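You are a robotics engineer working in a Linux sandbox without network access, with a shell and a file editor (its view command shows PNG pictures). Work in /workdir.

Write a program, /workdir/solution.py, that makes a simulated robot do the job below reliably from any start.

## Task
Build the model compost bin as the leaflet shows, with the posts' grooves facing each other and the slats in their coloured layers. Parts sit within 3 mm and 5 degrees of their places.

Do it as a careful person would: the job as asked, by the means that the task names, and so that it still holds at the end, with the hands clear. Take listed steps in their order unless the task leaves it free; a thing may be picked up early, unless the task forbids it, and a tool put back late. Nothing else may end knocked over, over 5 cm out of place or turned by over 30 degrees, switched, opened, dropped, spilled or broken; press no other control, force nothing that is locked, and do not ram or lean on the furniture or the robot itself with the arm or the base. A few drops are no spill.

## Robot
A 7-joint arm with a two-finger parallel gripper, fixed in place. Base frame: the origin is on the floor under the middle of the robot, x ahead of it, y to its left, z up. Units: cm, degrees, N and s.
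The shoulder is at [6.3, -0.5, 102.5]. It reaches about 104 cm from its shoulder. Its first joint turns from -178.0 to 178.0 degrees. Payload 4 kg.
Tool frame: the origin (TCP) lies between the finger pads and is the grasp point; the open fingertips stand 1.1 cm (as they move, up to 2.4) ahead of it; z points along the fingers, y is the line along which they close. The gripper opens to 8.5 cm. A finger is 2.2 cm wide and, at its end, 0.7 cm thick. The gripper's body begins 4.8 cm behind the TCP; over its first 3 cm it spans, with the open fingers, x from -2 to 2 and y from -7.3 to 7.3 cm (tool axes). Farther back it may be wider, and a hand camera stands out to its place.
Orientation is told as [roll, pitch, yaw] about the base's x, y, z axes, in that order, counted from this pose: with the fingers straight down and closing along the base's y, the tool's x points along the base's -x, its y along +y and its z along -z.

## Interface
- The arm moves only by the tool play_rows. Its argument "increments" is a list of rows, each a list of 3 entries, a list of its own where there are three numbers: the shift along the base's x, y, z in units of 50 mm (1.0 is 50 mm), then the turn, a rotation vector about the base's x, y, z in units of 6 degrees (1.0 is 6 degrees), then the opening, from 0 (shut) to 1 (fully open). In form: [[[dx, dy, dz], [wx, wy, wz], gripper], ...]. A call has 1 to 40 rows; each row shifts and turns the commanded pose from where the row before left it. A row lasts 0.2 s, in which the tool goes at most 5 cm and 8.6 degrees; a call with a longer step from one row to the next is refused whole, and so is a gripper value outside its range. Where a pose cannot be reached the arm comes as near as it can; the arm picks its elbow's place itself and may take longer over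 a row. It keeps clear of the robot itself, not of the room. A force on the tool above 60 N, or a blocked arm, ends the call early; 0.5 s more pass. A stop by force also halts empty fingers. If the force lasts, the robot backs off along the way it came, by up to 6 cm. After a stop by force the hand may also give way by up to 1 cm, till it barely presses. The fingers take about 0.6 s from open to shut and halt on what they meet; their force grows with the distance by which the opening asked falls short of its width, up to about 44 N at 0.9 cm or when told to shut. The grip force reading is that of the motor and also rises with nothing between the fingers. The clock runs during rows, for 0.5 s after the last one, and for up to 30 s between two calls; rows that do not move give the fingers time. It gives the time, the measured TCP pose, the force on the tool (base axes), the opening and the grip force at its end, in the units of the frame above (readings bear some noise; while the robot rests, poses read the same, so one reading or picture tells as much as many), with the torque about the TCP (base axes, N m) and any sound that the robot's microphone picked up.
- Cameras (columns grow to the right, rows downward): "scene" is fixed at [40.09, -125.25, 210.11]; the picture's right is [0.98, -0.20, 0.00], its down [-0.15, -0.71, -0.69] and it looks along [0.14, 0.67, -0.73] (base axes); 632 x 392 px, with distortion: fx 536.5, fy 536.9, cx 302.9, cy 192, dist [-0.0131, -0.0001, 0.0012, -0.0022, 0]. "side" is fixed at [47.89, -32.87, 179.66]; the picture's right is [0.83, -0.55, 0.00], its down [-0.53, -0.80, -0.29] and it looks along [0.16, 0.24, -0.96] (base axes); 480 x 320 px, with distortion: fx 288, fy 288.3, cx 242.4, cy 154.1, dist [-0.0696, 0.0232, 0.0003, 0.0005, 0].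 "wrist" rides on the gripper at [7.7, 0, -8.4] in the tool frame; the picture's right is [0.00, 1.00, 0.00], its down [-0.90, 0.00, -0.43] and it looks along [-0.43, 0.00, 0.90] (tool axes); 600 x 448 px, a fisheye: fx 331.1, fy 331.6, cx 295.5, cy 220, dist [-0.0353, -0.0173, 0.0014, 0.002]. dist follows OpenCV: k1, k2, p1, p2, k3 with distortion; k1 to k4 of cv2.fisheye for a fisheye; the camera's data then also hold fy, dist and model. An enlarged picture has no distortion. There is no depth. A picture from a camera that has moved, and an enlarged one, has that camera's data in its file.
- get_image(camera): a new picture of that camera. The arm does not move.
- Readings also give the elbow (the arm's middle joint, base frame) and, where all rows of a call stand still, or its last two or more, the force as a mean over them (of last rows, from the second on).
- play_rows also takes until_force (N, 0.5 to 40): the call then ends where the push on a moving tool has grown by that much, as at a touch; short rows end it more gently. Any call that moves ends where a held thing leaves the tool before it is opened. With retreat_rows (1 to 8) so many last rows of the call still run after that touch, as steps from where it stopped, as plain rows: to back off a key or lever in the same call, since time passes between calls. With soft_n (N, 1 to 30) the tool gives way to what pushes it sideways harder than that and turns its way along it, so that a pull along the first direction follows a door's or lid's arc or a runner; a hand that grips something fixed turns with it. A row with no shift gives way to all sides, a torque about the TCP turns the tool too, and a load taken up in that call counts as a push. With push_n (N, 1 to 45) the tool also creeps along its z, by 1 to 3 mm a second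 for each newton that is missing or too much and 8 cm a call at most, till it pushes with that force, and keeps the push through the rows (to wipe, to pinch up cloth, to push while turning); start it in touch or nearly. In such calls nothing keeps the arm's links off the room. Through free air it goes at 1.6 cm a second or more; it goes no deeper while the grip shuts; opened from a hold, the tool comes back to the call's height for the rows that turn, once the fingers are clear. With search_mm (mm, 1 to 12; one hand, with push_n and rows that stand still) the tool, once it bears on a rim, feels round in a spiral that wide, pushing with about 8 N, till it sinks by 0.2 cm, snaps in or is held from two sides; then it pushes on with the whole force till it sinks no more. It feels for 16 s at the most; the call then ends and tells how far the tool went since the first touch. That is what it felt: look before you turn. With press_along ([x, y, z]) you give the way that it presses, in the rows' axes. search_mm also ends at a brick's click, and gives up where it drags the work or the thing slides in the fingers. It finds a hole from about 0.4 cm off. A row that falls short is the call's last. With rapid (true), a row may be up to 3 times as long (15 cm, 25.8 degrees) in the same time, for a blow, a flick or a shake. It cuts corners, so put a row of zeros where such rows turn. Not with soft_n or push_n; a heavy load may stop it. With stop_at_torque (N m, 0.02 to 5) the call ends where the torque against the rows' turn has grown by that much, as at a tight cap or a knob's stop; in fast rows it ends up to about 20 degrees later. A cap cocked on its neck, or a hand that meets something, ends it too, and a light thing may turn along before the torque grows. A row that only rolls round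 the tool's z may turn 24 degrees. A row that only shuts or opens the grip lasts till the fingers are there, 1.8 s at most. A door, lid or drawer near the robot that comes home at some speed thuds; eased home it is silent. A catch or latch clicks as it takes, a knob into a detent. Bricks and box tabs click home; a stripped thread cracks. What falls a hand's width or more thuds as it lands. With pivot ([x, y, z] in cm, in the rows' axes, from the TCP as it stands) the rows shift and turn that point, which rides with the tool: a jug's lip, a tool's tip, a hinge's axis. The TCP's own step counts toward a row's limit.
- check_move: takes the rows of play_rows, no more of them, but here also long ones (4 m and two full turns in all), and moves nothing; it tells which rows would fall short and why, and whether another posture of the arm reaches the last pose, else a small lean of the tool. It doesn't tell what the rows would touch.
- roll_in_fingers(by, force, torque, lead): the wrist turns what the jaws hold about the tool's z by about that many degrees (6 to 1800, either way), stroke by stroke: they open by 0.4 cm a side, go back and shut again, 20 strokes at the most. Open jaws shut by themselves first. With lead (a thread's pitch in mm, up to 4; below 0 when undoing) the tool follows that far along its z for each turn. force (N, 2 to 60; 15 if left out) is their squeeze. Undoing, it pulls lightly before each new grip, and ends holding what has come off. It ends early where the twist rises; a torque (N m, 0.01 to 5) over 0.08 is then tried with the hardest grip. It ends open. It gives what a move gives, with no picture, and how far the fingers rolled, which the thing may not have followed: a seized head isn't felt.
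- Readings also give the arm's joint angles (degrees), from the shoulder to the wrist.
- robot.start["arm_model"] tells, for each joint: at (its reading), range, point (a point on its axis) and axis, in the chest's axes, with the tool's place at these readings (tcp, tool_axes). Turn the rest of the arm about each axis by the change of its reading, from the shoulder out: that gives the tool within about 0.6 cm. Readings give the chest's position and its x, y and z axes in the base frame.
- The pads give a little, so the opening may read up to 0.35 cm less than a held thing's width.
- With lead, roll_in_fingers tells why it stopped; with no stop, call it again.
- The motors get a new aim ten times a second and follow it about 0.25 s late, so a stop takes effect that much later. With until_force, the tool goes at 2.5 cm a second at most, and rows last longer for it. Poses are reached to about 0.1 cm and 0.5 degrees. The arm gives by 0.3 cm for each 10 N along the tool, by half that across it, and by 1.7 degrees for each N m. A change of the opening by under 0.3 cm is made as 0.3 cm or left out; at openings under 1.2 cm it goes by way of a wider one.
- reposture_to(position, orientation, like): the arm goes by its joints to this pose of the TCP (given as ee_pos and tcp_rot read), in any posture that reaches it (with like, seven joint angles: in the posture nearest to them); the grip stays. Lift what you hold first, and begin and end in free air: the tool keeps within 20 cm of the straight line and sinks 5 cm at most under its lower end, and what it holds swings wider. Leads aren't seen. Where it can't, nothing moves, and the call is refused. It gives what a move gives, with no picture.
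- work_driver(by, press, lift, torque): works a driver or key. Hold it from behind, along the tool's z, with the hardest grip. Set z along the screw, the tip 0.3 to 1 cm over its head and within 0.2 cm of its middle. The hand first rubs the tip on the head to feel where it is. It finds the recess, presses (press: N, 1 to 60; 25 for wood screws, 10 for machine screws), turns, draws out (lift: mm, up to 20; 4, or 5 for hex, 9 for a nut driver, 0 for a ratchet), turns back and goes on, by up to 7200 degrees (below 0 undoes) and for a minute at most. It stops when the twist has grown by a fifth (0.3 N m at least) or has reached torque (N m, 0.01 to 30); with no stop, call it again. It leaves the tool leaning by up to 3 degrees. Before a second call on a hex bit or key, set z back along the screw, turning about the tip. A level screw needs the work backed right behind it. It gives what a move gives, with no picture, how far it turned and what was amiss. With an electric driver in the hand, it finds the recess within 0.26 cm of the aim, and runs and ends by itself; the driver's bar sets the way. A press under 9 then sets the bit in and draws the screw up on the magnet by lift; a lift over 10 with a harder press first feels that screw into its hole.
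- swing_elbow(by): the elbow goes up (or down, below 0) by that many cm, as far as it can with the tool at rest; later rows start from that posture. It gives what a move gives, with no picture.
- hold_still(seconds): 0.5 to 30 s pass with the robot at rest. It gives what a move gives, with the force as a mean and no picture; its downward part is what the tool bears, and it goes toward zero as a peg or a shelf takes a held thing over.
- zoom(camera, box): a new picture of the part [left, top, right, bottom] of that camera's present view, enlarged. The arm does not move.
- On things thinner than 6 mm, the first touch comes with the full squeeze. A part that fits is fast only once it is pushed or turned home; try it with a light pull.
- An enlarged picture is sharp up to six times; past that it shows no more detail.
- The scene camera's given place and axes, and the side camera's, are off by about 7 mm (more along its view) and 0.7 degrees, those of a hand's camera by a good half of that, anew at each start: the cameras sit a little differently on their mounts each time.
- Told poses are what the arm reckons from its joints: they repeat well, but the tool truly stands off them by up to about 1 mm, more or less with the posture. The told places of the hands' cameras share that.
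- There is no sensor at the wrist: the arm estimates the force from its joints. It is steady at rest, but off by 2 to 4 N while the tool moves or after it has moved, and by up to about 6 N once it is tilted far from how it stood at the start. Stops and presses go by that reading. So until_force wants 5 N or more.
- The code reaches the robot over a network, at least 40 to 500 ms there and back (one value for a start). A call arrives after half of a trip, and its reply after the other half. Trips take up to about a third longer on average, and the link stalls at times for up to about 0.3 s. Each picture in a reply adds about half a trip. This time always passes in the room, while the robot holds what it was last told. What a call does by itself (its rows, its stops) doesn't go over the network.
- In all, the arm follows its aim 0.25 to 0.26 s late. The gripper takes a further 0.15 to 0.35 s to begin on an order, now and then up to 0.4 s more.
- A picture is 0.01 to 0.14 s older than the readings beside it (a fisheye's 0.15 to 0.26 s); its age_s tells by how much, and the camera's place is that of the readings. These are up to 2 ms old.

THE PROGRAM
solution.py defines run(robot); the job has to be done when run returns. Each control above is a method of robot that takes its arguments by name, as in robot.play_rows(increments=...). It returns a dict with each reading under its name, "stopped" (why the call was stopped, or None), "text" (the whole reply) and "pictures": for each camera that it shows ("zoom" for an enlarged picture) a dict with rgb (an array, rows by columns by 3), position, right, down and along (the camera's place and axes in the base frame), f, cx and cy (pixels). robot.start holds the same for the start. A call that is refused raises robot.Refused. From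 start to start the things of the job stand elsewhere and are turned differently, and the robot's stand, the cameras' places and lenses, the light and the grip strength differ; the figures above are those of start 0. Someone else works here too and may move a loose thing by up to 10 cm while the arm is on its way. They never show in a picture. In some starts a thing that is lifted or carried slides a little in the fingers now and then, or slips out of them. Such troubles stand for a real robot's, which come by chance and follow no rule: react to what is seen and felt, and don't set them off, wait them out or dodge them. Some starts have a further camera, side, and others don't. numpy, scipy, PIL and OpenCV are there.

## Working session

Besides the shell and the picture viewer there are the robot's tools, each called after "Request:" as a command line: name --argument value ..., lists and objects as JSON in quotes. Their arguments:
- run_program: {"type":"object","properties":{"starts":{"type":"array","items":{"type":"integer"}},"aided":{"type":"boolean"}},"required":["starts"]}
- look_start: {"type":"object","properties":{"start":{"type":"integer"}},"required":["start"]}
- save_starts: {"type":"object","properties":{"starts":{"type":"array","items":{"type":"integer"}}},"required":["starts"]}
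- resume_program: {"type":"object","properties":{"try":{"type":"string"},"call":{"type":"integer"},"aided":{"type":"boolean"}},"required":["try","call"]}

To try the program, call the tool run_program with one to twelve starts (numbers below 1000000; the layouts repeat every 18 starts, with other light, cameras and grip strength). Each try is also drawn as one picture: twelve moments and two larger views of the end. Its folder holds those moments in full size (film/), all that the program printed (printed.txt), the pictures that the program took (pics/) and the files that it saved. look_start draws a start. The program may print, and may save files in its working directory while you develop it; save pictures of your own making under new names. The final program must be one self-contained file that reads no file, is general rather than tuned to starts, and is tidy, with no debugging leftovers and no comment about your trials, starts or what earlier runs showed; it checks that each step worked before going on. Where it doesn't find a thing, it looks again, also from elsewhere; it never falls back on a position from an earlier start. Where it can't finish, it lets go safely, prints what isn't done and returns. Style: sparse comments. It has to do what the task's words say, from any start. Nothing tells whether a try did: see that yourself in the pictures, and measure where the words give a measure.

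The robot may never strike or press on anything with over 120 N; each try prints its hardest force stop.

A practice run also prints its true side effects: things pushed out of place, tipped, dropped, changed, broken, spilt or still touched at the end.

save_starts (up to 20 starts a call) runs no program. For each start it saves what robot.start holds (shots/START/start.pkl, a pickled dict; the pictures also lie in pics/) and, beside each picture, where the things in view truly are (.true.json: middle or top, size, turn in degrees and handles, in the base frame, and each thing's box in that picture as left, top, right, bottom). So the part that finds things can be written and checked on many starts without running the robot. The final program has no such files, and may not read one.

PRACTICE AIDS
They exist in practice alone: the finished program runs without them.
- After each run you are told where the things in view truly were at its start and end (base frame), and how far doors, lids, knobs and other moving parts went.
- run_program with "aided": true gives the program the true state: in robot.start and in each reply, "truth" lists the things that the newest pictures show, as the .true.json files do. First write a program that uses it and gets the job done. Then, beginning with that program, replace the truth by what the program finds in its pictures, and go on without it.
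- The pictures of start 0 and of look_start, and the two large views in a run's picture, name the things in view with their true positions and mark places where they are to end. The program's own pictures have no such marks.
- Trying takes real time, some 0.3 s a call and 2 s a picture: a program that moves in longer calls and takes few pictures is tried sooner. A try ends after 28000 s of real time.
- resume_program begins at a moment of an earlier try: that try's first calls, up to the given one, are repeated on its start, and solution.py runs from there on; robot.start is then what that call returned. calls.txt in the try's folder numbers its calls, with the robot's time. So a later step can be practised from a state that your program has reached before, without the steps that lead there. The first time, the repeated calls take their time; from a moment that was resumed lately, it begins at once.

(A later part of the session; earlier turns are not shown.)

```bash
cd /workdir && cp -r src src_v2i && cp solution.py final_v2i.py && cat src/g_job.py
```

```text
# ---------------------------------------------------------------- choosing the next move

STAGES = [[('post', k) for k in range(4)], [('tube',)], *[[('slat', k, layer) for k in range(4)] for layer in range(3)],
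          [('lid',)], [('thermometer',)]]
LIFT = {'post': 2.5, 'tube': 2.5, 'slat': 3.8, 'lid': 2.5, 'thermometer': 2.5}
LYING = {'post': ry(90), 'tube': ry(90), 'slat': rx(90), 'lid': rz(0), 'thermometer': ry(90 - REST_TILT)}
REGRASP, HARD, DEAD_END, ANY_COST = 8.0, 24.0, 45.0, 80.0
Drag = namedtuple('Drag', 'at shift on_top')


class Site:
    """Where a part goes: the landmarks that fix the place, how deep the part sinks in, and the cost from there on."""

    def __init__(self, goal, depth=0.0, landmarks=(), key=None, settled=None, cost=0.0):
        self.goal, self.depth, self.landmarks, self.key = goal, depth, landmarks, key
        self.settled, self.cost = settled or goal, cost

    def goals(self, kind):
        return self.goal() @ (yaws(4) if kind == 'post' and not self.key else TWINS[kind])


def upright_at(point, heading):
    return pose(point, rz(heading))


def recess(kind, T, depth, key=None, posture=np.eye(4), cost=0.0):
    mouth = Part(kind, T)
    return Site(lambda: upright_at(mouth.T[:3, 3] - depth * UP, bearing(mouth.T[:3, 0])) @ posture, depth, [mouth], key, cost=cost)


def reach_of(part):
    return norm((part.middle - SHOULDER)[:2])


def handled(part):
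    """The pose to take a part in: a far slat is tipped towards the robot within the play of its slot."""
    away = carry(inv(part.T), SHOULDER)[1]
    if part.kind != 'slat' or not part.upright or abs(away) < 69:
        return part.T
    return part.T @ pose(0.55 * UP, rx(-4 * np.sign(away))) @ pose(-0.55 * UP)


def label(key):
    return '%s slat' % COLOURS[key[2]] if key[0] == 'slat' else key[0]


class Planner(Finder):
    def __init__(self, robot):
        super().__init__(robot)
        self.failed_grasps, self.drags, self.rescues = [], [], 3

    def site(self, key):
        kind, base = key[0], self.base.T
        level = base[2, 3]
        if kind == 'post':
            a, b = CORNERS[key[1]]
            return recess('socket', base @ pose([PITCH * a, PITCH * b, 0], rz(90 * key[1])), SOCKET_DEPTH, key)
        if kind == 'tube':
            return recess('hole', base, SOCKET_DEPTH, key)
        if kind == 'slat':
            posts = [self.built['post', k % 4] for k in (key[1], key[1] + 1)]

            def in_grooves():
                a, b = carry(posts[0].T, [0.8, 0, POST_H]), carry(posts[1].T, [0, 0.8, POST_H])
                return upright_at([*(a + b)[:2] / 2, level + SLAT_H * key[2]], bearing(b - a))

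            return Site(in_grooves, POST_H - SOCKET_DEPTH - SLAT_H * key[2], posts, key)
        tube = self.built['tube',]
        height, depth = (POST_H, TUBE_H - POST_H) if kind == 'lid' else (TUBE_H, STEM_L)
        return Site(lambda: upright_at([*carry(tube.T, TUBE_H * UP)[:2], level - SOCKET_DEPTH + height], bearing(base[:3, 0])),
                    depth, [tube], key)

    def to_do(self):
        return [key for keys in STAGES for key in keys if key not in self.built]

    def open_sites(self):
        keys = next((keys for keys in STAGES if any(k not in self.built for k in keys)), [])
        return [self.site(k) for k in keys if k not in self.built]

    def adopt(self):
        """Counts the loose parts that sit in their places as built."""
        for site, part in itertools.product(self.open_sites(), self.loose):
            if part.name == label(site.key) and part in self.loose and site.key not in self.built:
                goal, T = site.goal(), part.T
                if part.kind == 'slat':  # the grooves hide its ends, and leave it no play lengthwise
                    T = shifted(T, -np.clip(carry(inv(goal), part.middle)[0], -1.2, 1.2) * goal[:3, 0])
                off = Solids(placed(goal, part.shape.solids)).distances(carry(T, part.shape.skin)).min(0).max()
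                if off < 0.4 and (part.kind != 'post' or norm(difference(goal, T)[1]) < 5):
                    log('  adopted', site.key, '%.2f' % off, np.r_[difference(nearest(site.goals(part.kind), part.T), part.T)])  #DBG
                    self.loose.remove(part)
                    self.built[site.key], part.T = part, T
                    return self.adopt()

    def things(self, part):
        return [s for p in self.parts() if p is not part and p.kind not in FLAT for s in p.solids()]

    def room_for(self, part, axes):
        """The part's pose with these axes on the roomiest free place, if there is any."""
        holes = [s for r in self.recesses() for s in r.solids(0.6)] if part.kind == 'thermometer' else []
        things, T, found = Solids(self.things(part) + holes), resting(part.shape, axes), []
        for flat in self.flats()[part.kind not in ('post', 'tube'):]:
            for step in itertools.product(np.linspace(-0.8, 0.8, 9), np.linspace(-0.8, 0.8, 9), [0]):
                place = carry(flat.T, step * flat.shape.solids[0][1])
                points = carry(shifted(T, place), part.shape.skin)
                room = things.gap(points, 8.0) if over(flat, points, -0.2).all() else 0
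                if room > 1.0:
                    found.append((self.hazard(place) + strain(pose(place + 5 * UP, attitude(0))) - room / 2, place))
        return shifted(T, min(found, key=lambda f: f[0])[1]) if found else None

    def empty_recesses(self, part):
        things = Solids(self.things(part))
        return [r for r in self.recesses() if r.kind == RECESSES[part.kind] and things.gap(r.skin + UP) > 0.8]

    def rests(self, part):
        """Sites to put a part down and take it anew, each list a step further from the bin."""
        if part.kind in RECESSES:
            empty = sorted(self.empty_recesses(part), key=lambda r: abs(reach_of(r) - 52))
            yield [recess(r.kind, r.T, SLOT_DEPTH) for r in empty[:4]]
            if part.kind == 'slat' or part.T[2, 2] < -0.9:
                on_end = resting(part.shape, ry(-90) if part.kind == 'slat' else rx(180))
                again = abs(part.T[2, 0]) > 0.9 and part is not self.held
                yield [recess(r.kind, r.T, SLOT_DEPTH, None, on_end, HARD * again) for r in empty]
        sites = []
        for heading in range(0, {'slat': 180, 'lid': 90}.get(part.kind, 360), 30):
            T = self.room_for(part, rz(heading) @ LYING[part.kind])
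            if T is not None:
                sites.append(Site(lambda T=T: T))
                if part.kind == 'thermometer' and part.T[2, 2] < -0.5:
                    rim = -DIAL_R * T[2, :3] * [1, 1, 0]
                    tip_up = T @ pose(rim, ry(REST_TILT + 10)) @ pose(-rim)
                    tip_up = raised(tip_up, carry(T, part.shape.skin)[:, 2].min() - carry(tip_up, part.shape.skin)[:, 2].min())
                    sites.append(Site(lambda T=tip_up: T, settled=lambda T=T: T))
        yield sites

    def clearance(self, part, T):
        """How far a part must rise from T to come free."""
        world, points = self.world(part), carry(T, part.shape.skin)
        return next((h for h in np.arange(LIFT[part.kind], 12, 0.5) if world.gap(points + h * UP) > 0.1), LIFT[part.kind])

    def transfer(self, part, T, sites, bound):
        """Cost, grasp, goal and site of the cheapest move of a part from T, or as it is held."""
        options = [(goal, site) for site in sites if site.cost < bound for goal in site.goals(part.kind)]
        if not options:
            return None
        world, grasps = self.world(part), GRASPS[part.kind]
        if T is None:
            grasps, lift, around = Grasp(inv(self.grip)[None], [self.arm.width], np.zeros(1)), 0, None
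        else:
            lift, around = self.clearance(part, T), world.plus(placed(T, part.shape.solids))
            for failed in self.failed_grasps:
                unlike = norm((T @ grasps.G - failed) * [3, 3, 3, 0.5], axis=(1, 2))
                grasps = grasps._replace(cost=grasps.cost + 6 * np.exp(-unlike ** 2))
        best = best_transfer(T, lift, grasps, [goal for goal, _ in options], [site.cost for _, site in options],
                             sites[0].depth, around, world, bound)
        return best and (*best[:2], *options[best[2]])

    def journey(self, part, T, sites, direct=True):
        """The first move of the cheapest way to one of the sites, with as many rests as it takes."""
        levels = [sites]
        best = self.transfer(part, T, sites, ANY_COST) if direct else None
        rests = self.rests(part)
        while not best or best[0] > REGRASP * len(levels):
            level = next(rests, None)
            if level is None:
                break
            for rest in level:
                onward = DEAD_END
                for later in levels:
                    onward = (self.transfer(part, rest.settled(), later, onward) or [onward])[0]
                rest.cost += REGRASP + onward
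            levels.append(level)
            best = self.transfer(part, T, level, best[0] if best else ANY_COST) or best
        return best

    def make_room(self, stuck):
        """A move that takes a slat away from a part that the hand cannot get at, or frees a near slot for a parked one."""
        def distance(thing):
            return reach_of(thing) if stuck.parked else Solids(thing.solids()).gap(stuck.skin, 30.0)

        slats = [p for p in self.loose if p.kind == 'slat' and p.upright and p is not stuck and (stuck.parked or distance(p) < 9)]
        for slat in sorted(slats, key=distance):
            sites = [recess(r.kind, r.T, SLOT_DEPTH, cost=40 / distance(r))
                     for r in self.empty_recesses(slat) if distance(r) > distance(slat) + 3]
            move = self.transfer(slat, handled(slat), sites, ANY_COST)
            if move:
                return slat, move
        return None

    def free_shifts(self, part):
        """The shifts that a low part can make on its floor, the most promising first."""
        world, points, found = self.world(part), part.skin + 0.3 * UP, []
        things, least = Solids(self.things(part)), min(0.1, world.gap(points) - 0.05)
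        if least < -0.3 or np.ptp(points[:, 2]) > 4:
            return []
        for way in unit(ring(1, 0, 18)[:, 0]) @ rz(bearing(part.T[:3, 0])).T:
            for length in range(1, 15):
                shift = length * way
                if (world.gap(points + shift) < least or self.floor(part.middle + shift + way) != self.floor(part.middle)
                        or way[0] < 0 and (points + shift)[:, 0].min() < self.front()):
                    break
                if length % 2 == 0:
                    room = things.gap(points + shift, 7.0) + things.gap(part.middle[None] + shift, 9.0)
                    found.append((length / 3 - room + self.hazard(part.middle + shift) / 5, shift))
        return [shift for _, shift in sorted(found, key=lambda f: f[0])]

    def drag_for(self, part, sites=None):
        """How the shut fingertips can draw a part, or push a slat by its end; with sites, to where it can go on to them."""
        world, tries = self.world(part), 10
        tops = carry(part.T, [[0, 0, DIAL_H / 2]]) if part.kind == 'thermometer' else part.middle[None]
        pushes = []
        if part.kind == 'slat':
            tops = tops + np.outer([0, -2, 2, -4, 4], part.T[:3, 0])
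            pushes = [(-end * part.T[:3, 0], touches(carry(part.T, [[8.1 * end, 0, z] for z in (1.6, 0.7, 2.5)]), self.world()))
                      for end in (1, -1)]
        tops = tops + np.outer(5 - Solids(part.solids()).hit(tops + 5 * UP, -UP), UP)
        draws = touches(tops, world) if part.kind != 'slat' or abs(part.T[2, 1]) > 0.995 else []
        for shift in self.free_shifts(part):
            options = [Drag(T, shift, True) for T in draws] + [
                Drag(T, shift + 0.8 * way * [1, 1, 0], False) for way, poses in pushes if way @ unit(shift) > 0.95 for T in poses]
            tried = [d.on_top for place, d in self.drags if norm(place - part.middle) < 1 and unit(d.shift) @ unit(shift) > 0.9]
            drag = next((d for d in options if d.on_top not in tried for T in [shifted(d.at, d.shift)]
                         if strain(T) < 4 and cramped(world, line(d.at, T, raised(T, 4)), 0) < 2), None)
            if drag and (not sites or self.journey(part, shifted(part.T, 0.85 * shift), sites)):
                return drag
            tries -= bool(drag)
            if not tries:
                break
        return None

    def dig_out(self):
        """A move for a slat that has fallen into the bin, or for a built part that keeps the hand from it."""
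        stray = next((p for p in self.loose if p.kind == 'slat' and over(self.base, p.middle, -4)), None)
        if not stray:
            return None
        rests, built = list(self.rests(stray)), self.built
        move = self.journey(stray, stray.T, rests[0])
        if move:
            return stray, move
        self.built = {key: p for key, p in built.items() if key[0] == 'post'}
        moves = [self.transfer(stray, stray.T, sites, ANY_COST) for sites in rests]
        self.built = built
        for _, grasp, _, _ in sorted(filter(None, moves), key=lambda m: m[0]):
            hand = np.concatenate([carry(T, hand_skin(grasp.width + PLAY)) for T in way_in(stray.T @ grasp.G)])
            for key in (k for keys in STAGES[1:5] for k in keys if k in built and Solids(built[k].solids()).gap(hand) < 0.5):
                part = built[max(k for k in built if k[:2] == key[:2])]
                move = self.transfer(part, part.T, next(self.rests(part)), ANY_COST)
                if move:
                    return part, move
        return None

    def rescue(self):
        """A move that gets the thermometer out of a corner that the finished bin would close."""
        part = next((p for p in self.loose if p.kind == 'thermometer'), None)
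        if not part or not self.rescues or any(key[0] == 'slat' for key in self.built):
            return None
        loose, built, rests = self.loose, self.built, next(self.rests(part))
        self.loose, self.built = [part], dict(built)
        for key in self.to_do()[:-1]:
            self.built[key] = Part(key[0], self.site(key).goal())
        easy = (self.journey(part, part.T, self.open_sites()) or [HARD])[0] < HARD
        for rest in [] if easy else rests:
            rest.cost = (self.transfer(part, rest.settled(), self.open_sites(), HARD) or [HARD])[0]
        self.loose, self.built = loose, built
        move = None if easy else self.transfer(part, part.T, rests, ANY_COST)
        self.rescues -= bool(move)
        return move and (part, move)

    def can_wait(self, part):
        """Whether a stray slat lies in nothing's way; it is easier to set up again once more slots are free."""
        near_bin = over(self.base, part.middle, 3.0)
        return part.kind == 'slat' and not near_bin and Solids(self.things(part)).gap(part.skin) > 0.5

    def plan(self):
        """The part to move next and its move; stray parts go first, then the hardest to reach."""
        sites = self.open_sites()
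        parts = sorted((p for p in self.loose if p.name == label(sites[0].key)),
                       key=lambda p: (not over(self.base, p.middle), p.upright, -reach_of(p)))
        if not parts:
            self.unsure = True
            raise Trouble('no %s is in view' % label(sites[0].key))
        hard = []
        for part in parts:
            move = self.journey(part, handled(part), sites)
            if move and part.parked and move[3].cost > DEAD_END:
                continue
            if move and (move[0] < HARD or part.upright) or not self.can_wait(part):
                move = move or self.drag_for(part, sites)
                if move:
                    return part, move
            else:
                hard.append((part, move))
        for part, move in hard:
            move = move or self.drag_for(part, sites)
            if move:
                return part, move
        plan = self.make_room(parts[0])
        if not plan and not parts[0].upright:
            drag = self.drag_for(parts[0])
            plan = drag and (parts[0], drag)
        if not plan:
            self.lose(parts[0])
            self.unsure = True
            raise Trouble('the hand cannot get at the %s' % parts[0].name)
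        return plan


# ---------------------------------------------------------------- picking and placing

# The points of each part that enter first, and how far they may be off.
LEADING = {'post': (rectangle(1.2, 1.2, 0), 0.08), 'tube': ([[0, 0, 0]], 0.08), 'lid': ([[0, 0, 0]], 0.12),
           'slat': (rectangle(6.35, 0.3, 0), 0.18), 'thermometer': ([[0, 0, -STEM_L]], 0.25)}
PROBES = [(0, 0), (0, 0), (1, 0), (-1, 0), (0, 0.7), (0, -0.7), (2, 0), (-2, 0)]
MAX_SETBACKS, MAX_IDLE_STEPS = 5, 24


class Job(Planner):
    def pick(self, part, grasp):
        """Returns False, with the hand empty, if the part has to be planned for again."""
        arm = self.arm
        arm.set_opening(grasp.width + PLAY)
        self.failed_grasps.append(handled(part) @ grasp.G)
        if self.inspect(handled(part) @ grasp.G, [part]) > 1.0:
            return False
        seen_from, at = arm.tool, handled(part) @ grasp.G
        self.travel(backed(at, BACK_OFF))
        if norm(difference(seen_from, arm.tool)[0]) > 4:
            known, change = part.T, self.measure(part)
            if change is None or change > 0.6:
                self.lose(part)
                return False
            part.T = known

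        def give_up(reason):
            arm.set_opening(grasp.width + PLAY)
            self.held = None
            self.lose(part)
            arm.move(backed(arm.aim, BACK_OFF), pace=1.5)
            raise Trouble(reason % part.name)

        to_the_floor = 0.22 if grasp.width in (SLAT_H, 2 * STEM_R) else 0.0
        if not arm.follow([raised(at, -to_the_floor)], 0.5, until_force=12):
            give_up('the hand met something on the way to the %s')
        arm.set_opening(0)
        log('  closed', arm.width, arm.reply['finger_force'], arm.force, np.r_[difference(at, arm.tool)])  #DBG
        if not max(0.1, grasp.width - 0.45) < arm.width < grasp.width + 0.25:
            give_up('the fingers missed the %s')
        self.held, self.grip = part, pose(carry(inv(arm.tool), at[:3, 3]) * [1, 0, 1]) @ inv(grasp.G)
        arm.loaded, part.parked, self.slack = True, False, 0.0
        self.forget(part)
        self.loose.append(part)
        way_out = self.clearance(part, part.T) * (handled(part)[:3, 2] if part.upright else UP)
        if not arm.follow([shifted(arm.aim, way_out)], 0.5, until_force=25):
            give_up('the %s did not come up with the hand')
        log('  lifted', arm.width, arm.force, arm.reply['wrist_torque'], np.r_[difference(arm.aim, arm.tool)])  #DBG
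        self.failed_grasps.pop()
        return True

    def drag(self, part, drag):
        arm, (at, shift, on_top) = self.arm, drag
        self.drags.append((part.middle, drag))
        arm.set_opening(0)
        self.travel(backed(at, BACK_OFF))
        self.lose(part)
        arm.follow([at, raised(at, -0.25 * on_top)], 0.5, until_force=6 if on_top else 10)
        log('  touch', np.r_[difference(at, arm.tool)], arm.force)  #DBG
        if norm(difference(at, arm.tool)[0]) < 0.6:
            contact = dict(push_n=7, press_along=[0, 0, -1]) if on_top else dict(until_force=10)
            arm.follow([shifted(arm.aim, shift)], 0.5, **contact)
            log('  dragged', shift, np.r_[difference(at, arm.tool)], arm.force)  #DBG
            arm.aim, part.T = arm.tool, shifted(part.T, (arm.tool - at)[:3, 3] * [1, 1, 0])
        arm.move(raised(arm.aim, 4.0), pace=1.5)

    def lower(self, goal, depth):
        """Feels the held part in through the mouth and down; returns how high over its seat it stopped."""
        arm, middle = self.arm, self.held.shape.middle
        sag = arm.tool[2, 3] - arm.aim[2, 3]

        def height(tool):
            return (carry(tool @ self.grip, middle) - carry(goal, middle))[2]

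        for level in [*np.arange(depth - 0.45, 0.5, -1.6), -0.25]:
            free = arm.follow([raised(arm.aim, level - height(arm.aim) - sag)], 0.3, until_force=14)
            log('    h %.2f' % level, np.r_[difference(arm.aim, arm.tool)], arm.force, arm.reply['wrist_torque'])  #DBG
            if not free or height(arm.tool) - level > 0.22 or self.held.kind == 'thermometer' and 2 < level < 6 and self.swung():
                break
        if self.held.kind == 'slat' and slant(goal[:3, 2]) > 5 and abs(height(arm.tool) - depth) < 0.25:
            arm.follow([arm.aim], push_n=8, search_mm=3, press_along=[0, 0, -1])
            log('    searched', np.r_[difference(arm.aim, arm.tool)], arm.force, arm.reply['text'][:400])  #DBG
            arm.aim = arm.tool
        return height(arm.tool)

    def check_grip(self, goal, depth, levelled=False):
        """Returns whether the held part sits as it did; gives up if the hand has no more room at the goal."""
        steady = self.measure_grip(levelled)
        way_down = line(raised(goal, depth) @ inv(self.grip), goal @ inv(self.grip))
        if not clear(way_down, hand_skin(self.arm.width), self.world(), -0.25):
            raise Trouble('the %s has shifted too far in the fingers' % self.held.name)
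        return steady

    def square_up(self, goal, depth):
        """Rests a slat on the tops of its posts, which sets it level and at a known height in the fingers."""
        arm, outwards = self.arm, unit((goal[:3, 3] - self.base.middle) * [1, 1, 0])
        rest = shifted(goal, (depth + 0.06) * UP + 0.78 * outwards)
        self.travel(raised(rest, 1.5) @ inv(self.grip))
        arm.follow([raised(arm.aim, -3.0)], 0.3, until_force=12)
        x, y, z = (arm.tool @ self.grip)[:3, 3]
        log('   squared', (arm.tool @ self.grip - rest)[:3, 3], arm.force)  #DBG
        levelled = abs(z - rest[2, 3]) < 0.8
        if levelled:
            self.grip = inv(arm.tool) @ pose([x, y, rest[2, 3]], rest[:3, :3])
        arm.move(raised(arm.aim, rest[2, 3] + 2.0 - (arm.aim @ self.grip)[2, 3]), pace=1.5)
        self.check_grip(goal, depth, levelled)

    def touch_down(self, slot, goal):
        """Stands a slat on end beside a slot: with both at one height, a picture tells just how far apart they are."""
        arm, shape = self.arm, SHAPES['foot']
        near_side = np.sign(carry(inv(slot.T), self.lens_at(goal @ inv(self.grip)).eye)[1]) * slot.T[:3, 1]
        self.travel(shifted(goal, (SLOT_DEPTH + 1.5) * UP + 1.5 * near_side) @ inv(self.grip))
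        arm.follow([raised(arm.aim, -3.0)], 0.3, until_force=10)
        foot = carry(arm.tool @ self.grip @ inv(goal), raised(slot.T, -SLOT_DEPTH)[:3, 3])
        T = pose([*foot[:2], slot.T[2, 3]], slot.T[:3, :3])
        views, others = [self.picture(carry(T, shape.skin), 1.5, False)], self.screens(*self.flats())
        seen, share = fit(views, slot.shape, slot.T, [0, 0.1, 0.1, 0, 0, 0.1], others + placed(T, shape.solids, 0.3), 0.1)
        error = (seen - slot.T)[:3, 3] * (share > 0.6)
        log('   slot error', error, '%.2f' % share)  #DBG
        guess = scan(views, shape, [shifted(T, error)], 1.2, 0.06, others)[0]
        found, share = fit(views, shape, guess, RESTING * [1, 1, 0, 0, 0, 0.3], others, 0.15)
        show('foot', views, shape, pose(foot, T[:3, :3]), found, others, share)  #DBG
        self.grip = inv(arm.tool) @ shifted(arm.tool @ self.grip, (found[:3, 3] - error if share > 0.6 else T[:3, 3]) - foot)
        arm.move(raised(arm.aim, 1.0), pace=1.5)

    def insert(self, site, goal):
        arm, part = self.arm, self.held
        points, play = LEADING[part.kind]
        if slant(goal[:3, 2]) > 5:
            points = part.shape.skin[carry(resting(part.shape, goal[:3, :3]), part.shape.skin)[:, 2] < 0.05]
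        for attempt, probe in enumerate(PROBES):
            if site.landmarks:
                self.inspect(raised(goal, site.depth) @ inv(self.grip), site.landmarks)
            else:
                self.travel(raised(goal, 3) @ inv(self.grip))
            goal = nearest(site.goals(part.kind), goal)
            if part.kind == 'thermometer' and site.key:  # the tip shows best against the plain lid
                self.travel(min((raised(goal, site.depth + 2.5) @ inv(self.grip) @ pose([0, y, 0]) for y in (4, -4)), key=strain))
            steady = self.check_grip(goal, site.depth) and not attempt
            steady = upset(self, steady)  #DBG
            if part.kind == 'slat' and site.key and not steady:
                self.square_up(goal, site.depth)
            elif part.kind == 'slat' and site.landmarks and arm.width > 2.7:
                self.touch_down(site.landmarks[0], goal)
            above = raised(goal, site.depth + 0.8) @ inv(self.grip)
            above = shifted(above, rz(bearing(above[:3, 1]) - 90) @ [*probe, 0] * play)
            self.travel(above)
            if site.landmarks:
                arm.settle(above, carry(self.grip, points), 0.3 * play)
            short = self.lower(goal, site.depth)
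            log('  lowered to %.2f' % short, probe)  #DBG
            if short < np.clip(0.4 * site.depth, 0.5, 0.9):
                return goal
            arm.follow([raised(arm.aim, above[2, 3] + 3.0 - arm.aim[2, 3])], 0.6)
            self.measure_grip()
        raise Trouble('the %s does not go in' % part.name)

    def release(self, T, rise):
        arm = self.arm
        arm.follow([raised(arm.aim, max(0.0, arm.tool[2, 3] - arm.aim[2, 3] - 0.05))])
        self.held.T, self.held = T, None
        arm.set_opening(arm.width + 1.0)
        arm.move(raised(arm.aim, rise), pace=1.5)

    def place(self, goal, site):
        """Puts the held part in a site, and looks at how it sits."""
        part = self.held
        part.hints = [part.T, goal]
        goal = self.insert(site, goal)
        tool = self.arm.tool
        self.release(site.settled() @ inv(site.goal()) @ goal, max(4.0, site.depth + 1.5) if part.kind == 'slat' else 4.0)
        part.parked = site.cost > DEAD_END
        if site.key:
            self.inspect(tool, [part], fitted=True)
            self.adopt()
        if part in self.loose:
            self.lose(part)

    def let_go(self):
        """Lowers the held part till it touches, and opens the hand."""
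        arm, part = self.arm, self.held
        low = carry(arm.aim, self.load())[:, 2].min()
        arm.follow([raised(arm.aim, TABLE - 0.3 - low)], 0.5, until_force=8)
        self.release(arm.tool @ self.grip, 4.0)
        self.lose(part)

    def put_down(self, anywhere):
        part, move = self.held, None
        if not anywhere:
            self.measure_grip()
            move = self.journey(part, None, self.open_sites(), False)
        note_move(self, part, move)  #DBG
        if move:
            return self.place(*move[2:])
        T = self.room_for(part, (self.arm.tool @ self.grip)[:3, :3])
        if T is not None:
            self.travel(raised(T, 3 + self.slack) @ inv(self.grip))
        self.let_go()

    def withdraw(self):
        """Raises the hand clear, and finds out whether it still holds its part."""
        arm, part = self.arm, self.held
        arm.loaded = False
        arm.follow([arm.aim] * 3)
        if part and arm.width < 0.1:
            part.hints, part.T, self.held = [part.T] + part.hints[-1:], arm.tool @ self.grip, None
            self.lose(part)
        if self.held:
            arm.loaded = True
            arm.follow([raised(arm.aim, self.clearance(part, arm.tool @ self.grip))], 0.6, until_force=25)
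        else:
            above = lifted(arm.aim, arm.aim[2, 3] + TABLE + 20 - carry(arm.aim, self.body())[:, 2].min())
            arm.follow([raised(arm.aim, 2.0)] + ([] if above is None else [above]), 2.0, until_force=25)

    def step(self):
        self.refresh()
        self.adopt()
        save_state(self)  #DBG
        if self.open_sites():
            part, move = self.dig_out() or self.rescue() or self.plan()
            note_move(self, part, move)  #DBG
            if isinstance(move, Drag):
                self.drag(part, move)
            elif self.pick(part, move[1]):
                self.place(*move[2:])

    def build(self):
        """Works through the leaflet; returns why it gave up, if it did."""
        setbacks, idle, least, reason = 0, 0, len(self.to_do()), 'no headway'
        restore(self)  #DBG
        while self.to_do() and setbacks <= MAX_SETBACKS and idle <= MAX_IDLE_STEPS:
            try:
                if setbacks:
                    self.withdraw()
                if self.held:
                    self.put_down(setbacks > 2)
                else:
                    self.step()
                setbacks = 0
            except Exception as trouble:
                log('TROUBLE', repr(trouble), 't', self.arm.reply['time_s'], 'call', DBG['calls'], self.arm.tool[:3, 3])  #DBG
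                print('trouble:', trouble)  #DBG
                setbacks, reason = setbacks + 1, trouble
            idle, least = (0, len(self.to_do())) if len(self.to_do()) < least else (idle + 1, least)
        return reason

    def finish(self):
        for action in (self.withdraw, lambda: self.held and self.let_go(), self.withdraw):
                action()


def run(robot):
    robot = start_log(robot)  #DBG
    job = Job(robot)
    try:  #DBG
        reason = job.build()
        job.finish()
    finally:  #DBG
        end_log(job)  #DBG
    if job.to_do():
        print('Not done (%s): %s' % (reason, ', '.join(map(label, job.to_do()))))
```

```bash
cd /workdir && cat src/e_plan.py src/d_arm.py
```

```text
# ---------------------------------------------------------------- grasps and paths

class Part:
    """A thing in pose T; `hints` are poses to try first if it gets lost. It is `parked` if no way to the bin was open."""

    def __init__(self, kind, T, colour=None):
        self.kind, self.shape, self.T, self.colour = kind, SHAPES[kind], T, colour
        self.hints, self.parked = [], False
        self.name = '%s %s' % (colour, kind) if colour else kind
        self.material = colour or ('post' if kind == 'holder' else kind)

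    def solids(self, grow=0.0):
        return placed(self.T, self.shape.solids, grow)

    @property
    def skin(self):
        return carry(self.T, self.shape.skin)

    @property
    def middle(self):
        return carry(self.T, self.shape.middle)

    @property
    def upright(self):
        return slant(self.T[:3, 2]) < 8


def backed(T, by):
    return shifted(T, -by * T[:3, 2])


def resting(shape, axes):
    """The pose with these axes that has the shape on the ground, its middle over the origin."""
    T = turned(axes) @ pose(-shape.middle)
    return raised(T, -carry(T, shape.skin)[:, 2].min())


def about_middle(kind, turns):
    middle = SHAPES[kind].middle
    return np.array([pose(middle, R) @ pose(-middle) for R in turns])


def yaws(n):
    return np.array([turned(rz(360 * k / n)) for k in range(n)])


# Turns that bring each part onto itself.
TWINS = {'post': yaws(1), 'tube': yaws(24), 'lid': yaws(4), 'thermometer': yaws(24),
         'slat': about_middle('slat', [rz(0), rz(180), rx(180), ry(180)])}
FLIP = {kind: about_middle(kind, [rx(180)])[0] for kind in TWINS}
# Turns that change no more than where a post has its grooves.
POST_TURNS = np.r_[yaws(4), yaws(4) @ FLIP['post']]
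# A tool pose in the frame of a part; the fields may be arrays.
Grasp = namedtuple('Grasp', 'G width cost')
PLAY, BACK_OFF = 1.4, 5.0


def family(width, headings, leans, contacts, frames=yaws(1)):
    """Grasps through contacts given as point, depth between the fingers and cost."""
    return [Grasp(F @ backed(pose(point, attitude(heading, lean)), fingertip(width) - depth), width, cost)
            for F in frames for heading in headings for lean in leans for point, depth, cost in contacts]


def grasps_of(kind):
    all_round = range(0, 360, 15)
    if kind in ('post', 'tube'):
        length, width, headings, step = (POST_H, 2.4, all_round[::6], 5) if kind == 'post' else (TUBE_H, 2.2, all_round, 10)
        grasps = family(width, headings, range(-120, 121, step), [
            ([0, 0, length - down], depth, 0.4 * (3 - depth) + 0.2 * (down - 1.5))
            for down in (1.5, 4.5) for depth in (3.0, 1.0, 0.3, -0.3)])
        if kind == 'post':
            grasps += family(width, headings, range(-70, 71, 5), [([0, 0, length - 1.5], 1.0, 6.0)], [FLIP[kind]])
    elif kind == 'slat':
        grasps = family(0.6, (0, 180), range(-65, 66, 5), [
            ([x, 0, SLAT_H - down], 1.0, (x / 2.5) ** 2 + cost)
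            for x in np.arange(-4, 4.1, 0.5) for down, cost in ((0.8, 0), (0.5, 0.3), (0.2, 0.6), (-0.25, 8))], TWINS[kind][::2])
        for lean in range(-70, 71, 5):
            grasps += family(SLAT_H, (0, 180), [lean], [
                ([x, 0, 1.1 * abs(np.sin(np.radians(lean))) - reach], 0.0, (x / 4) ** 2 + 1.5 - reach)
                for x in range(-4, 5, 2) for reach in (0.15, 0.7, 1.4)], TWINS[kind][::2] @ pose(SLAT_H / 2 * UP, rx(90)))
    elif kind == 'lid':
        grasps = family(4.4, all_round, range(-20, 21, 5), [([0, 0, LID_H + up], 1.0, up - 1.3) for up in (1.35, 1.55, 1.75)])
    else:
        stem_in_view = [*range(-48, 7, 6), *range(72, 121, 6)]
        grasps = family(2 * DIAL_R, all_round, stem_in_view, [([0, 0, z], 1.0, 2 * z - 1.2) for z in (0.6, 1.0, 1.3)])
        grasps += family(2 * STEM_R, all_round, range(82, 181, 7), [
            ([0, 0, z], depth, 2 + 4 * (1 - depth) ** 2) for z in (-1.7, -2.4, -3.5, -4.7, -5.9) for depth in (0.0, 0.3, 0.8)])
    return Grasp(*map(np.array, zip(*grasps)))


GRASPS = {kind: grasps_of(kind) for kind in TWINS}


def effort(T, rise, back=0.0):
    """Cost of working in these tool poses, above them and behind them; the camera sees worse from below."""
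    lean = 180 - slant(T[..., :3, 2])
    cost = (lean / 35) ** 2 * np.where(T[..., 2, 0] > -0.02, 1, 2.5) + 4 * np.log1p((T[..., 2, 1] / 0.3) ** 2)
    able = lean < 75
    able[able] = strain(T[able] @ pose(-back * UP)) < np.inf
    cost[able] += strain(T[able]) + 0.5 * strain(raised(T[able], rise))
    return np.where(able, cost, np.inf)


def way_in(T):
    """The hand comes down from above, and then along its fingers."""
    return [backed(T, d) for d in (0, 1, 2.5)] + [raised(backed(T, BACK_OFF), h) for h in (0, 3, 6, 10)]


def cramped(world, poses, width):
    gap = 0.6
    for T in poses:
        gap = world.gap(carry(T, hand_skin(width)), gap)
        if gap < 0.12:
            return np.inf
    return 3 * ((0.6 - gap) / 0.45) ** 2


def touches(spots, world):
    """The poses in which the shut fingertips come down on one of the spots, the easiest first."""
    poses = np.array([raised(backed(pose(spot, attitude(heading, lean)), fingertip(0)), 1.1 * abs(np.sin(np.radians(lean))))
                      for spot in spots for heading in range(0, 360, 15) for lean in range(-40, 41, 10)])
    costs = effort(poses, BACK_OFF, BACK_OFF) + norm(poses[:, :2, 3] - spots[0, :2], axis=1) / 4
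    return [poses[k] for k in np.argsort(costs) if costs[k] < ANY_COST and cramped(world, way_in(poses[k]), 0) < 2]


def best_transfer(T, lift, grasps, goals, extras, drop, pick_world, place_world, bound):
    """Cost, grasp and goal's index of the cheapest way for a part from T to a goal. With T None it is already held."""
    costs = grasps.cost + (0 if T is None else effort(T @ grasps.G, lift, BACK_OFF))
    usable = np.flatnonzero(costs < bound)
    costs = costs[usable] + [effort(goal @ grasps.G[usable], drop + 1.5) + extra for goal, extra in zip(goals, extras)]
    best, picks, tried = None, {}, 0
    for option in np.argsort(costs, None):
        cost, index, k = costs.flat[option], option // len(usable), usable[option % len(usable)]
        if cost >= bound or tried > 1500:
            break
        G, width = grasps.G[k], grasps.width[k]
        if k not in picks:
            picks[k] = 0 if T is None else cramped(pick_world, [*way_in(T @ G), raised(T @ G, lift)], width + PLAY)
        cost += picks[k]
        if cost < bound:
            tried += 1
            cost += cramped(place_world, [raised(goals[index] @ G, h) for h in np.linspace(0, drop + 1, 5)], width + 0.8)
        if cost < bound:
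            bound, best = cost, (cost, Grasp(G, width, 0.0), index)
    return best


def lifted(T, height):
    """The pose at a greater height, drawn towards the robot if it would be out of reach."""
    T = raised(T, max(0.0, height - T[2, 3]))
    inward = unit((SHOULDER - T[:3, 3]) * [1, 1, 0])
    return next((S for d in range(0, 16) for S in [shifted(T, d * inward)] if strain(S) < np.inf), None)


def line(*poses):
    out = []
    for A, B in zip(poses, poses[1:]):
        shift, turn = difference(A, B)
        out += [between(A, B, s) for s in np.linspace(0, 1, int(max(norm(shift) / 1.5, norm(turn) / 4.5)) + 2)[1:]]
    return out


def clear(path, body, world, margin):
    return all(world.gap(carry(T, body), 2.0) >= margin for T in path)


def hop(start, goal, body, world, margin):
    """A direct way to a pose nearby."""
    shift, turn = difference(start, goal)
    if norm(shift[:2]) < 9 and norm(turn) < 35:
        for path in ([goal], [raised(start, max(0, shift[2])), raised(goal, max(0, -shift[2])), goal]):
            if clear(line(start, *path), body, world, margin) and strain(np.array(path)).max() < np.inf:
                return path
    return None


def high_route(start, goal, body, world, margin, ceiling):
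    """Poses that lead the body (points in the tool's frame) over everything."""
    for extra in (0, 3, 6, 10):
        a, b = (lifted(T, ceiling + extra + T[2, 3] - carry(T, body)[:, 2].min()) for T in (start, goal))
        if a is None or b is None:
            continue
        qa, qb = joints_for(a), joints_for(b)
        n = int(max(norm(a[:3, 3] - b[:3, 3]) / 3.3, np.abs(qb - qa).max() / 5.5, norm(difference(a, b)[1]) / 6)) + 1
        swing = [tool_for(q) for q in np.linspace(qa, qb, n + 1)]
        if clear(swing, body, world, 1.5) and clear(line(start, a) + line(b, goal), body, world, margin):
            return swing + [goal]
    return None


def cheapest_walk(cost, height, ends):
    """Lattice nodes (turn, x, y) of the cheapest way between two of them."""
    cost[:, [0, -1]] = cost[:, :, [0, -1]] = np.inf
    strides = np.array(cost.strides) // cost.itemsize
    steps = np.array([(1, 0, 0), (0, 1, 0), (0, 0, 1), (0, 1, 1), (0, 1, -1)])
    a = np.flatnonzero(cost < np.inf)[:, None].repeat(len(steps), 1)
    b = np.minimum(a + steps @ strides, cost.size - 1)
    weight = (norm(steps, axis=1) + np.abs(height.flat[a] - height.flat[b])) * (cost.flat[a] + cost.flat[b])
    edge = weight < np.inf
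    first, last = ends @ strides
    onward = dijkstra(sparse.csr_matrix((weight[edge], (a[edge], b[edge])), (cost.size,) * 2), False, last, True)[1]
    walk = [first]
    while onward[walk[-1]] >= 0:
        walk.append(onward[walk[-1]])
    return np.unravel_index(walk, cost.shape) if walk[-1] == last else None


def low_route(start, goal, body, world, margin, load, hazard):
    """Poses that keep a load close over what it passes, and away from bad places to fall."""
    qa, qb = joints_for(start), joints_for(goal)
    if np.isnan(qa + qb).any():
        return None
    n = int(max(np.abs(qb - qa)[4:].max(), norm(difference(start, goal)[1])) / 12) + 1
    ground = GROUND[::round(1 / CELL), ::round(1 / CELL)]
    origins = ground.reshape(-1, 3) + 200 * UP
    relief = 200 - Solids(placed(np.eye(4), world.solids, 1.8)).hit(origins, -UP).reshape(ground.shape[:2])
    ends = np.round([T[:2, 3] - ground[0, 0, :2] for T in (start, goal)]).astype(int)
    corner = np.maximum(ends.min(0) - 22, 0)
    xs, ys = (np.arange(a, b) for a, b in zip(corner, np.minimum(ends.max(0) + 23, relief.shape)))
    heights, costs = [], []
    for q in np.linspace(qa, qb, n + 1):
        R = tool_for(q)[:3, :3]
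        points = body @ R.T
        points = points[np.argsort(points[:, 2])]
        cells, lowest = np.unique(np.round(points[:, :2]).astype(int), axis=0, return_index=True)
        heights.append(np.max([relief.take(xs + x, 0, mode='clip').take(ys + y, 1, mode='clip') - z
                               for (x, y), z in zip(cells, points[lowest, 2])], 0))
        T = np.tile(turned(R), (len(xs), len(ys), 1, 1))
        T[..., :3, 3] = ground[np.ix_(xs, ys)] + heights[-1][..., None] * UP
        fall = heights[-1] + (load @ R[2]).min() - TABLE
        costs.append(1 + (fall / 5) ** 2 + hazard(T[..., :3, 3] + R @ load.mean(0)) + strain(T))
    walk = cheapest_walk(np.array(costs), np.array(heights), np.c_[[0, n], ends - corner])
    if walk is None:
        return None
    turn, x, y = ndimage.gaussian_filter1d(np.array(walk, float), 1.5, mode='nearest')
    z = ndimage.maximum_filter1d(np.array(heights)[walk], 5)
    places = np.c_[x, y, z] + [*corner + ground[0, 0, :2], 0]
    path = [pose(p, tool_for(qa + (qb - qa) * k / n)[:3, :3]) for p, k in zip(places[1:-1:2], turn[1:-1:2])]
    path = [raised(start, max(0, z[0] - start[2, 3])), *path, raised(goal, max(0, z[-1] - goal[2, 3])), goal]
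    return path if clear(line(start, *path), body, world, min(margin, 0.7)) else None


# ---------------------------------------------------------------- the arm

SHOULDER = np.array([6.0, 0.0, 102.48])
UPPER_ARM, FOREARM, HAND_LENGTH, FULL_OPENING = 42.07, 31.44, 30.95, 8.5
FINGERS_DOWN = np.diag([-1.0, 1.0, -1.0])


class Trouble(Exception):
    """A step did not go as planned."""


def attitude(heading, lean=0.0):
    """Tool axes with the camera's side towards `heading` and the fingers leaning that way."""
    return rz(heading + 180) @ FINGERS_DOWN @ ry(lean)


def joints_for(T):
    """Joint angles with the elbow straight above the arm; NaN for poses out of range."""
    def corner(a, b, opposite):
        return np.degrees(np.arccos(np.clip((a * a + b * b - opposite ** 2) / (2 * a * b), -1, 1)))

    w = T[..., :3, 3] - HAND_LENGTH * T[..., :3, 2] - SHOULDER
    d, outward = norm(w, axis=-1), unit(w * [1, 1, 0])
    j2, j4 = slant(w) - corner(d, UPPER_ARM, FOREARM), 180 - corner(UPPER_ARM, FOREARM, d)
    pitch = np.radians(j2 + j4)[..., None]
    fore, across = np.sin(pitch) * outward + np.cos(pitch) * UP, np.cross(UP, outward)
    M = np.stack([np.cross(across, fore), across, fore], -2) @ T[..., :3, :3] * [-1, -1, 1]
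    j5, j6, j7 = -bearing(M[..., 2]), slant(M[..., 2]), -bearing(M[..., 2, :] * [-1, 1, 0])
    valid = (36 < d) & (d < 73) & (w[..., 0] > 10) & (np.abs(j5) < 90) & (15 < j6) & (j6 < 113) & (np.abs(j7) < 168)
    return np.where(valid[..., None], np.stack([bearing(w), j2, 0 * d, j4, j5, j6, j7], -1), np.nan)


def tool_for(q):
    fore = rz(q[0]) @ ry(q[1] + q[3])
    R = fore @ rz(-q[4]) @ ry(q[5]) @ rz(180 - q[6])
    return pose(SHOULDER + UPPER_ARM * (rz(q[0]) @ ry(q[1]))[:, 2] + FOREARM * fore[:, 2] + HAND_LENGTH * R[:, 2], R)


def strain(T):
    """Cost of poses near the ends of the arm's range, infinite beyond them."""
    elbow, wrist, roll = np.moveaxis(joints_for(T)[..., [3, 5, 6]], -1, 0)
    excess = (32 - elbow) / 14, (np.abs(roll) - 140) / 25, (wrist - 100) / 10, (35 - wrist) / 15
    return np.where(np.isnan(elbow), np.inf, (np.maximum(0, excess) ** 2).sum(0))


def fingertip(width):
    return np.sqrt(5.715 ** 2 - (width / 2 - 0.55) ** 2) - 3.29


def link(a, b, radius, half_x):
    a, b = np.array([0, *a]), np.array([0, *b])
    return pose((a + b) / 2, rx(bearing((b - a)[1:]))), np.array([half_x, norm(b - a) / 2 + 0.6 * radius, radius]), False


def hand_solids(width):
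    y, z, k = width / 2, fingertip(width), width / FULL_OPENING
    knuckle = (5.6 + 1.0 * k, -6.5 - 2.0 * k)
    finger = [block((-1.1, 1.1), (y, y + 0.75), (z - 1.3, z)), block((-1.1, 1.1), (y, y + 1.4), (z - 4.0, z - 1.3)),
              link((y + 0.8, z - 4.7), (y + 2.5, z - 5.1), 0.75, 1.4), link((y + 2.5, z - 5.1), knuckle, 0.75, 1.35),
              link((1.3, -8.4), (y + 0.7, z - 5.3), 0.6, 1.95), link((3.0, -9.0), knuckle, 0.75, 1.35)]
    body = [block((-3.1, 3.1), (-4.2, 4.2), (-10.2, -7.8)), block((-5.35, -3), (-1.65, 1.65), (-12.1, -8.4)),
            rod(3.75, (-14.2, -10.2)), rod(4.7, (-31, -14.2)), block((3.3, 7.7), (-4.5, 4.5), (-16.3, -14.2))]
    return finger + placed(turned(rz(180)), finger) + body


# The camera itself, and the space between the knuckles that it sees through.
SEE_THROUGH = [(pose([8.2, 0, -9.95], ry(-25.5)), np.array([1.3, 1.6, 1.3]), False), block((-2, 2), (-2.3, 2.3), (-7.8, -4.8))]
HAND_SKINS = {}


def hand_skin(width):
    key = round(width, 1)
    if key not in HAND_SKINS:
        solids = hand_solids(key) + SEE_THROUGH
        HAND_SKINS[key] = np.concatenate([skin([s], 0.7 if s[0][2, 3] > -7.5 else 1.5) for s in solids])
    return HAND_SKINS[key]


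class Arm:
    """Moves the tool; `aim` is the commanded pose and `tool` the measured one."""

    def __init__(self, robot):
        self.robot = robot
        self.opening, self.loaded = FULL_OPENING, False
        self.read(robot.start)
        self.aim = self.tool

    def read(self, reply):
        R = Rotation.from_euler('xyz', reply['tcp_rot'], degrees=True).as_matrix()
        self.tool = pose(reply['ee_pos'], R @ FINGERS_DOWN)
        self.width, self.joints, self.stopped = reply['grip_width'], reply['joint angles'], reply['stopped']
        self.reply, self.force = reply, np.array(reply['force'])  #DBG

    def check_hold(self):
        if self.loaded and (self.width < 0.1 or 'left the tool' in (self.stopped or '')):
            self.aim = self.tool
            raise Trouble('a part slipped out of the fingers')

    def follow(self, path, pace=4.0, **options):
        """Goes through the poses at `pace` cm a row; returns False if something stopped it."""
        rows, grip = [], self.opening / FULL_OPENING
        for A, B in zip([self.aim] + path, path + path[-1:] * 2):
            shift, turn = difference(A, B)
            n = int(max(norm(shift) / pace, norm(turn) / np.clip(3 * pace, 3.6, 8))) + 1
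            rows += [[(shift / n / 5).tolist(), (turn / n / 6).tolist(), grip]] * n
        rows.append([[0, 0, 0], [0, 0, 0], grip])
        for k in range(0, len(rows), 40):
            self.read(self.robot.play_rows(increments=rows[k:k + 40], **options))
            note_reply(self.reply)  #DBG
            self.check_hold()
            if self.stopped:
                self.aim = self.tool
                return False
        self.aim = path[-1]
        return True

    def move(self, *path, pace=4.0):
        """A move through free air."""
        for _ in range(3):
            if not self.follow(list(path), pace):
                raise Trouble('the arm was stopped: %s' % self.stopped)
            shift, turn = difference(self.aim, self.tool)
            if norm(shift) < 0.16 and norm(turn) < 0.8:
                return
            log('   off', shift, turn, self.joints)  #DBG
            self.aim, path = self.tool, path[-1:]
        if norm(shift) > 0.5 or norm(turn) > 2:
            raise Trouble('the arm fell short of its goal')

    def settle(self, goal, points, tolerance):
        """Moves end a little off, by chance: steps aside and back till the points are over their marks."""
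        wanted = carry(goal, points)
        for k in range(20):
            miss, limit = (carry(self.tool, points) - wanted) * [1, 1, 0], tolerance * (1 + k / 15)
            if norm(miss, axis=1).max() < limit:
                break
            if norm(miss - miss.mean(0), axis=1).max() > 0.7 * limit:
                aim = pose(self.aim[:3, 3], rz(0.3 * difference(self.tool, goal)[1][2]) @ self.aim[:3, :3])
                aside = pose(aim[:3, 3], rz((2.4 + k % 3 * 0.4) * (-1) ** k) @ aim[:3, :3])
            else:
                aim = shifted(self.aim, -0.4 * miss.mean(0))
                aside = shifted(aim, rz(137 * k) @ [0.5, 0, 0])
            if not self.follow([aside, aside, aim]):
                raise Trouble('the arm was stopped: %s' % self.stopped)
        log('   settled', k, '%.3f' % norm(miss, axis=1).max())  #DBG

    def set_opening(self, opening):
        self.opening, self.loaded = float(np.clip(opening, 0, FULL_OPENING)), False
        self.follow([self.aim] * 2)

    def raise_elbow(self):
        if abs(self.joints[2]) > 28:
            log('   elbow', self.joints)  #DBG
            self.read(self.robot.swing_elbow(by=30))

    def reposture(self, T):
        angles = Rotation.from_matrix(T[:3, :3] @ FINGERS_DOWN).as_euler('xyz', degrees=True)
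        self.read(self.robot.reposture_to(position=T[:3, 3].tolist(), orientation=angles.tolist(), like=joints_for(T).tolist()))
        self.aim = self.tool
```

```bash
cd /workdir && python build.py && grep -n "DROPS\|drops" src/z_dbg.py | head; cat an.sh; cat ends.py
```

```text
2446 lines
157:DROPS = {}
169:    if job.held.upright and rng.random() < DROPS.get(name, 0) and DBG.get('dropped', 0) < DROPS.get('most', 99):
#!/bin/bash
# short account of the unusual events in runs
for r in "$@"; do echo "-- $r"; grep -n "TROUBLE\|keep\|lowered to [1-9]\|^== rest\|^== drag" runs/$r/log.txt | grep -v "^1[0-9][0-9]:   keep thermometer" | sed -E 's/ real [0-9]+//; s/ +/ /g' | cut -c1-135; done
import sys,glob,cv2,numpy as np,pickle
from off import *
tiles=[]
for r in sorted(glob.glob('runs/%s_*'%sys.argv[1]),key=lambda s:int(s.split('start')[1])):
    f=sorted(glob.glob(r+'/pics/*.png'),key=lambda f:int(f.split('/')[-1].split('_')[0]))[-1]
    a=cv2.imread(sorted(glob.glob(r+'/film/*.png'))[-1]); b=cv2.resize(cv2.imread(f),(230,230))
    h,w=a.shape[:2]; a=cv2.resize(a[int(h*.15):int(h*.85),int(w*.2):int(w*.85)],(345,230),interpolation=cv2.INTER_CUBIC)
    t=np.hstack([a,b]); cv2.putText(t,r.split('start')[1],(4,20),0,0.7,(255,0,255),2); tiles.append(t)
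tiles+=[tiles[0]*0]*(-len(tiles)%3)
cv2.imwrite('view/ends.png',np.vstack([np.hstack(tiles[k:k+3]) for k in range(0,len(tiles),3)]))
```

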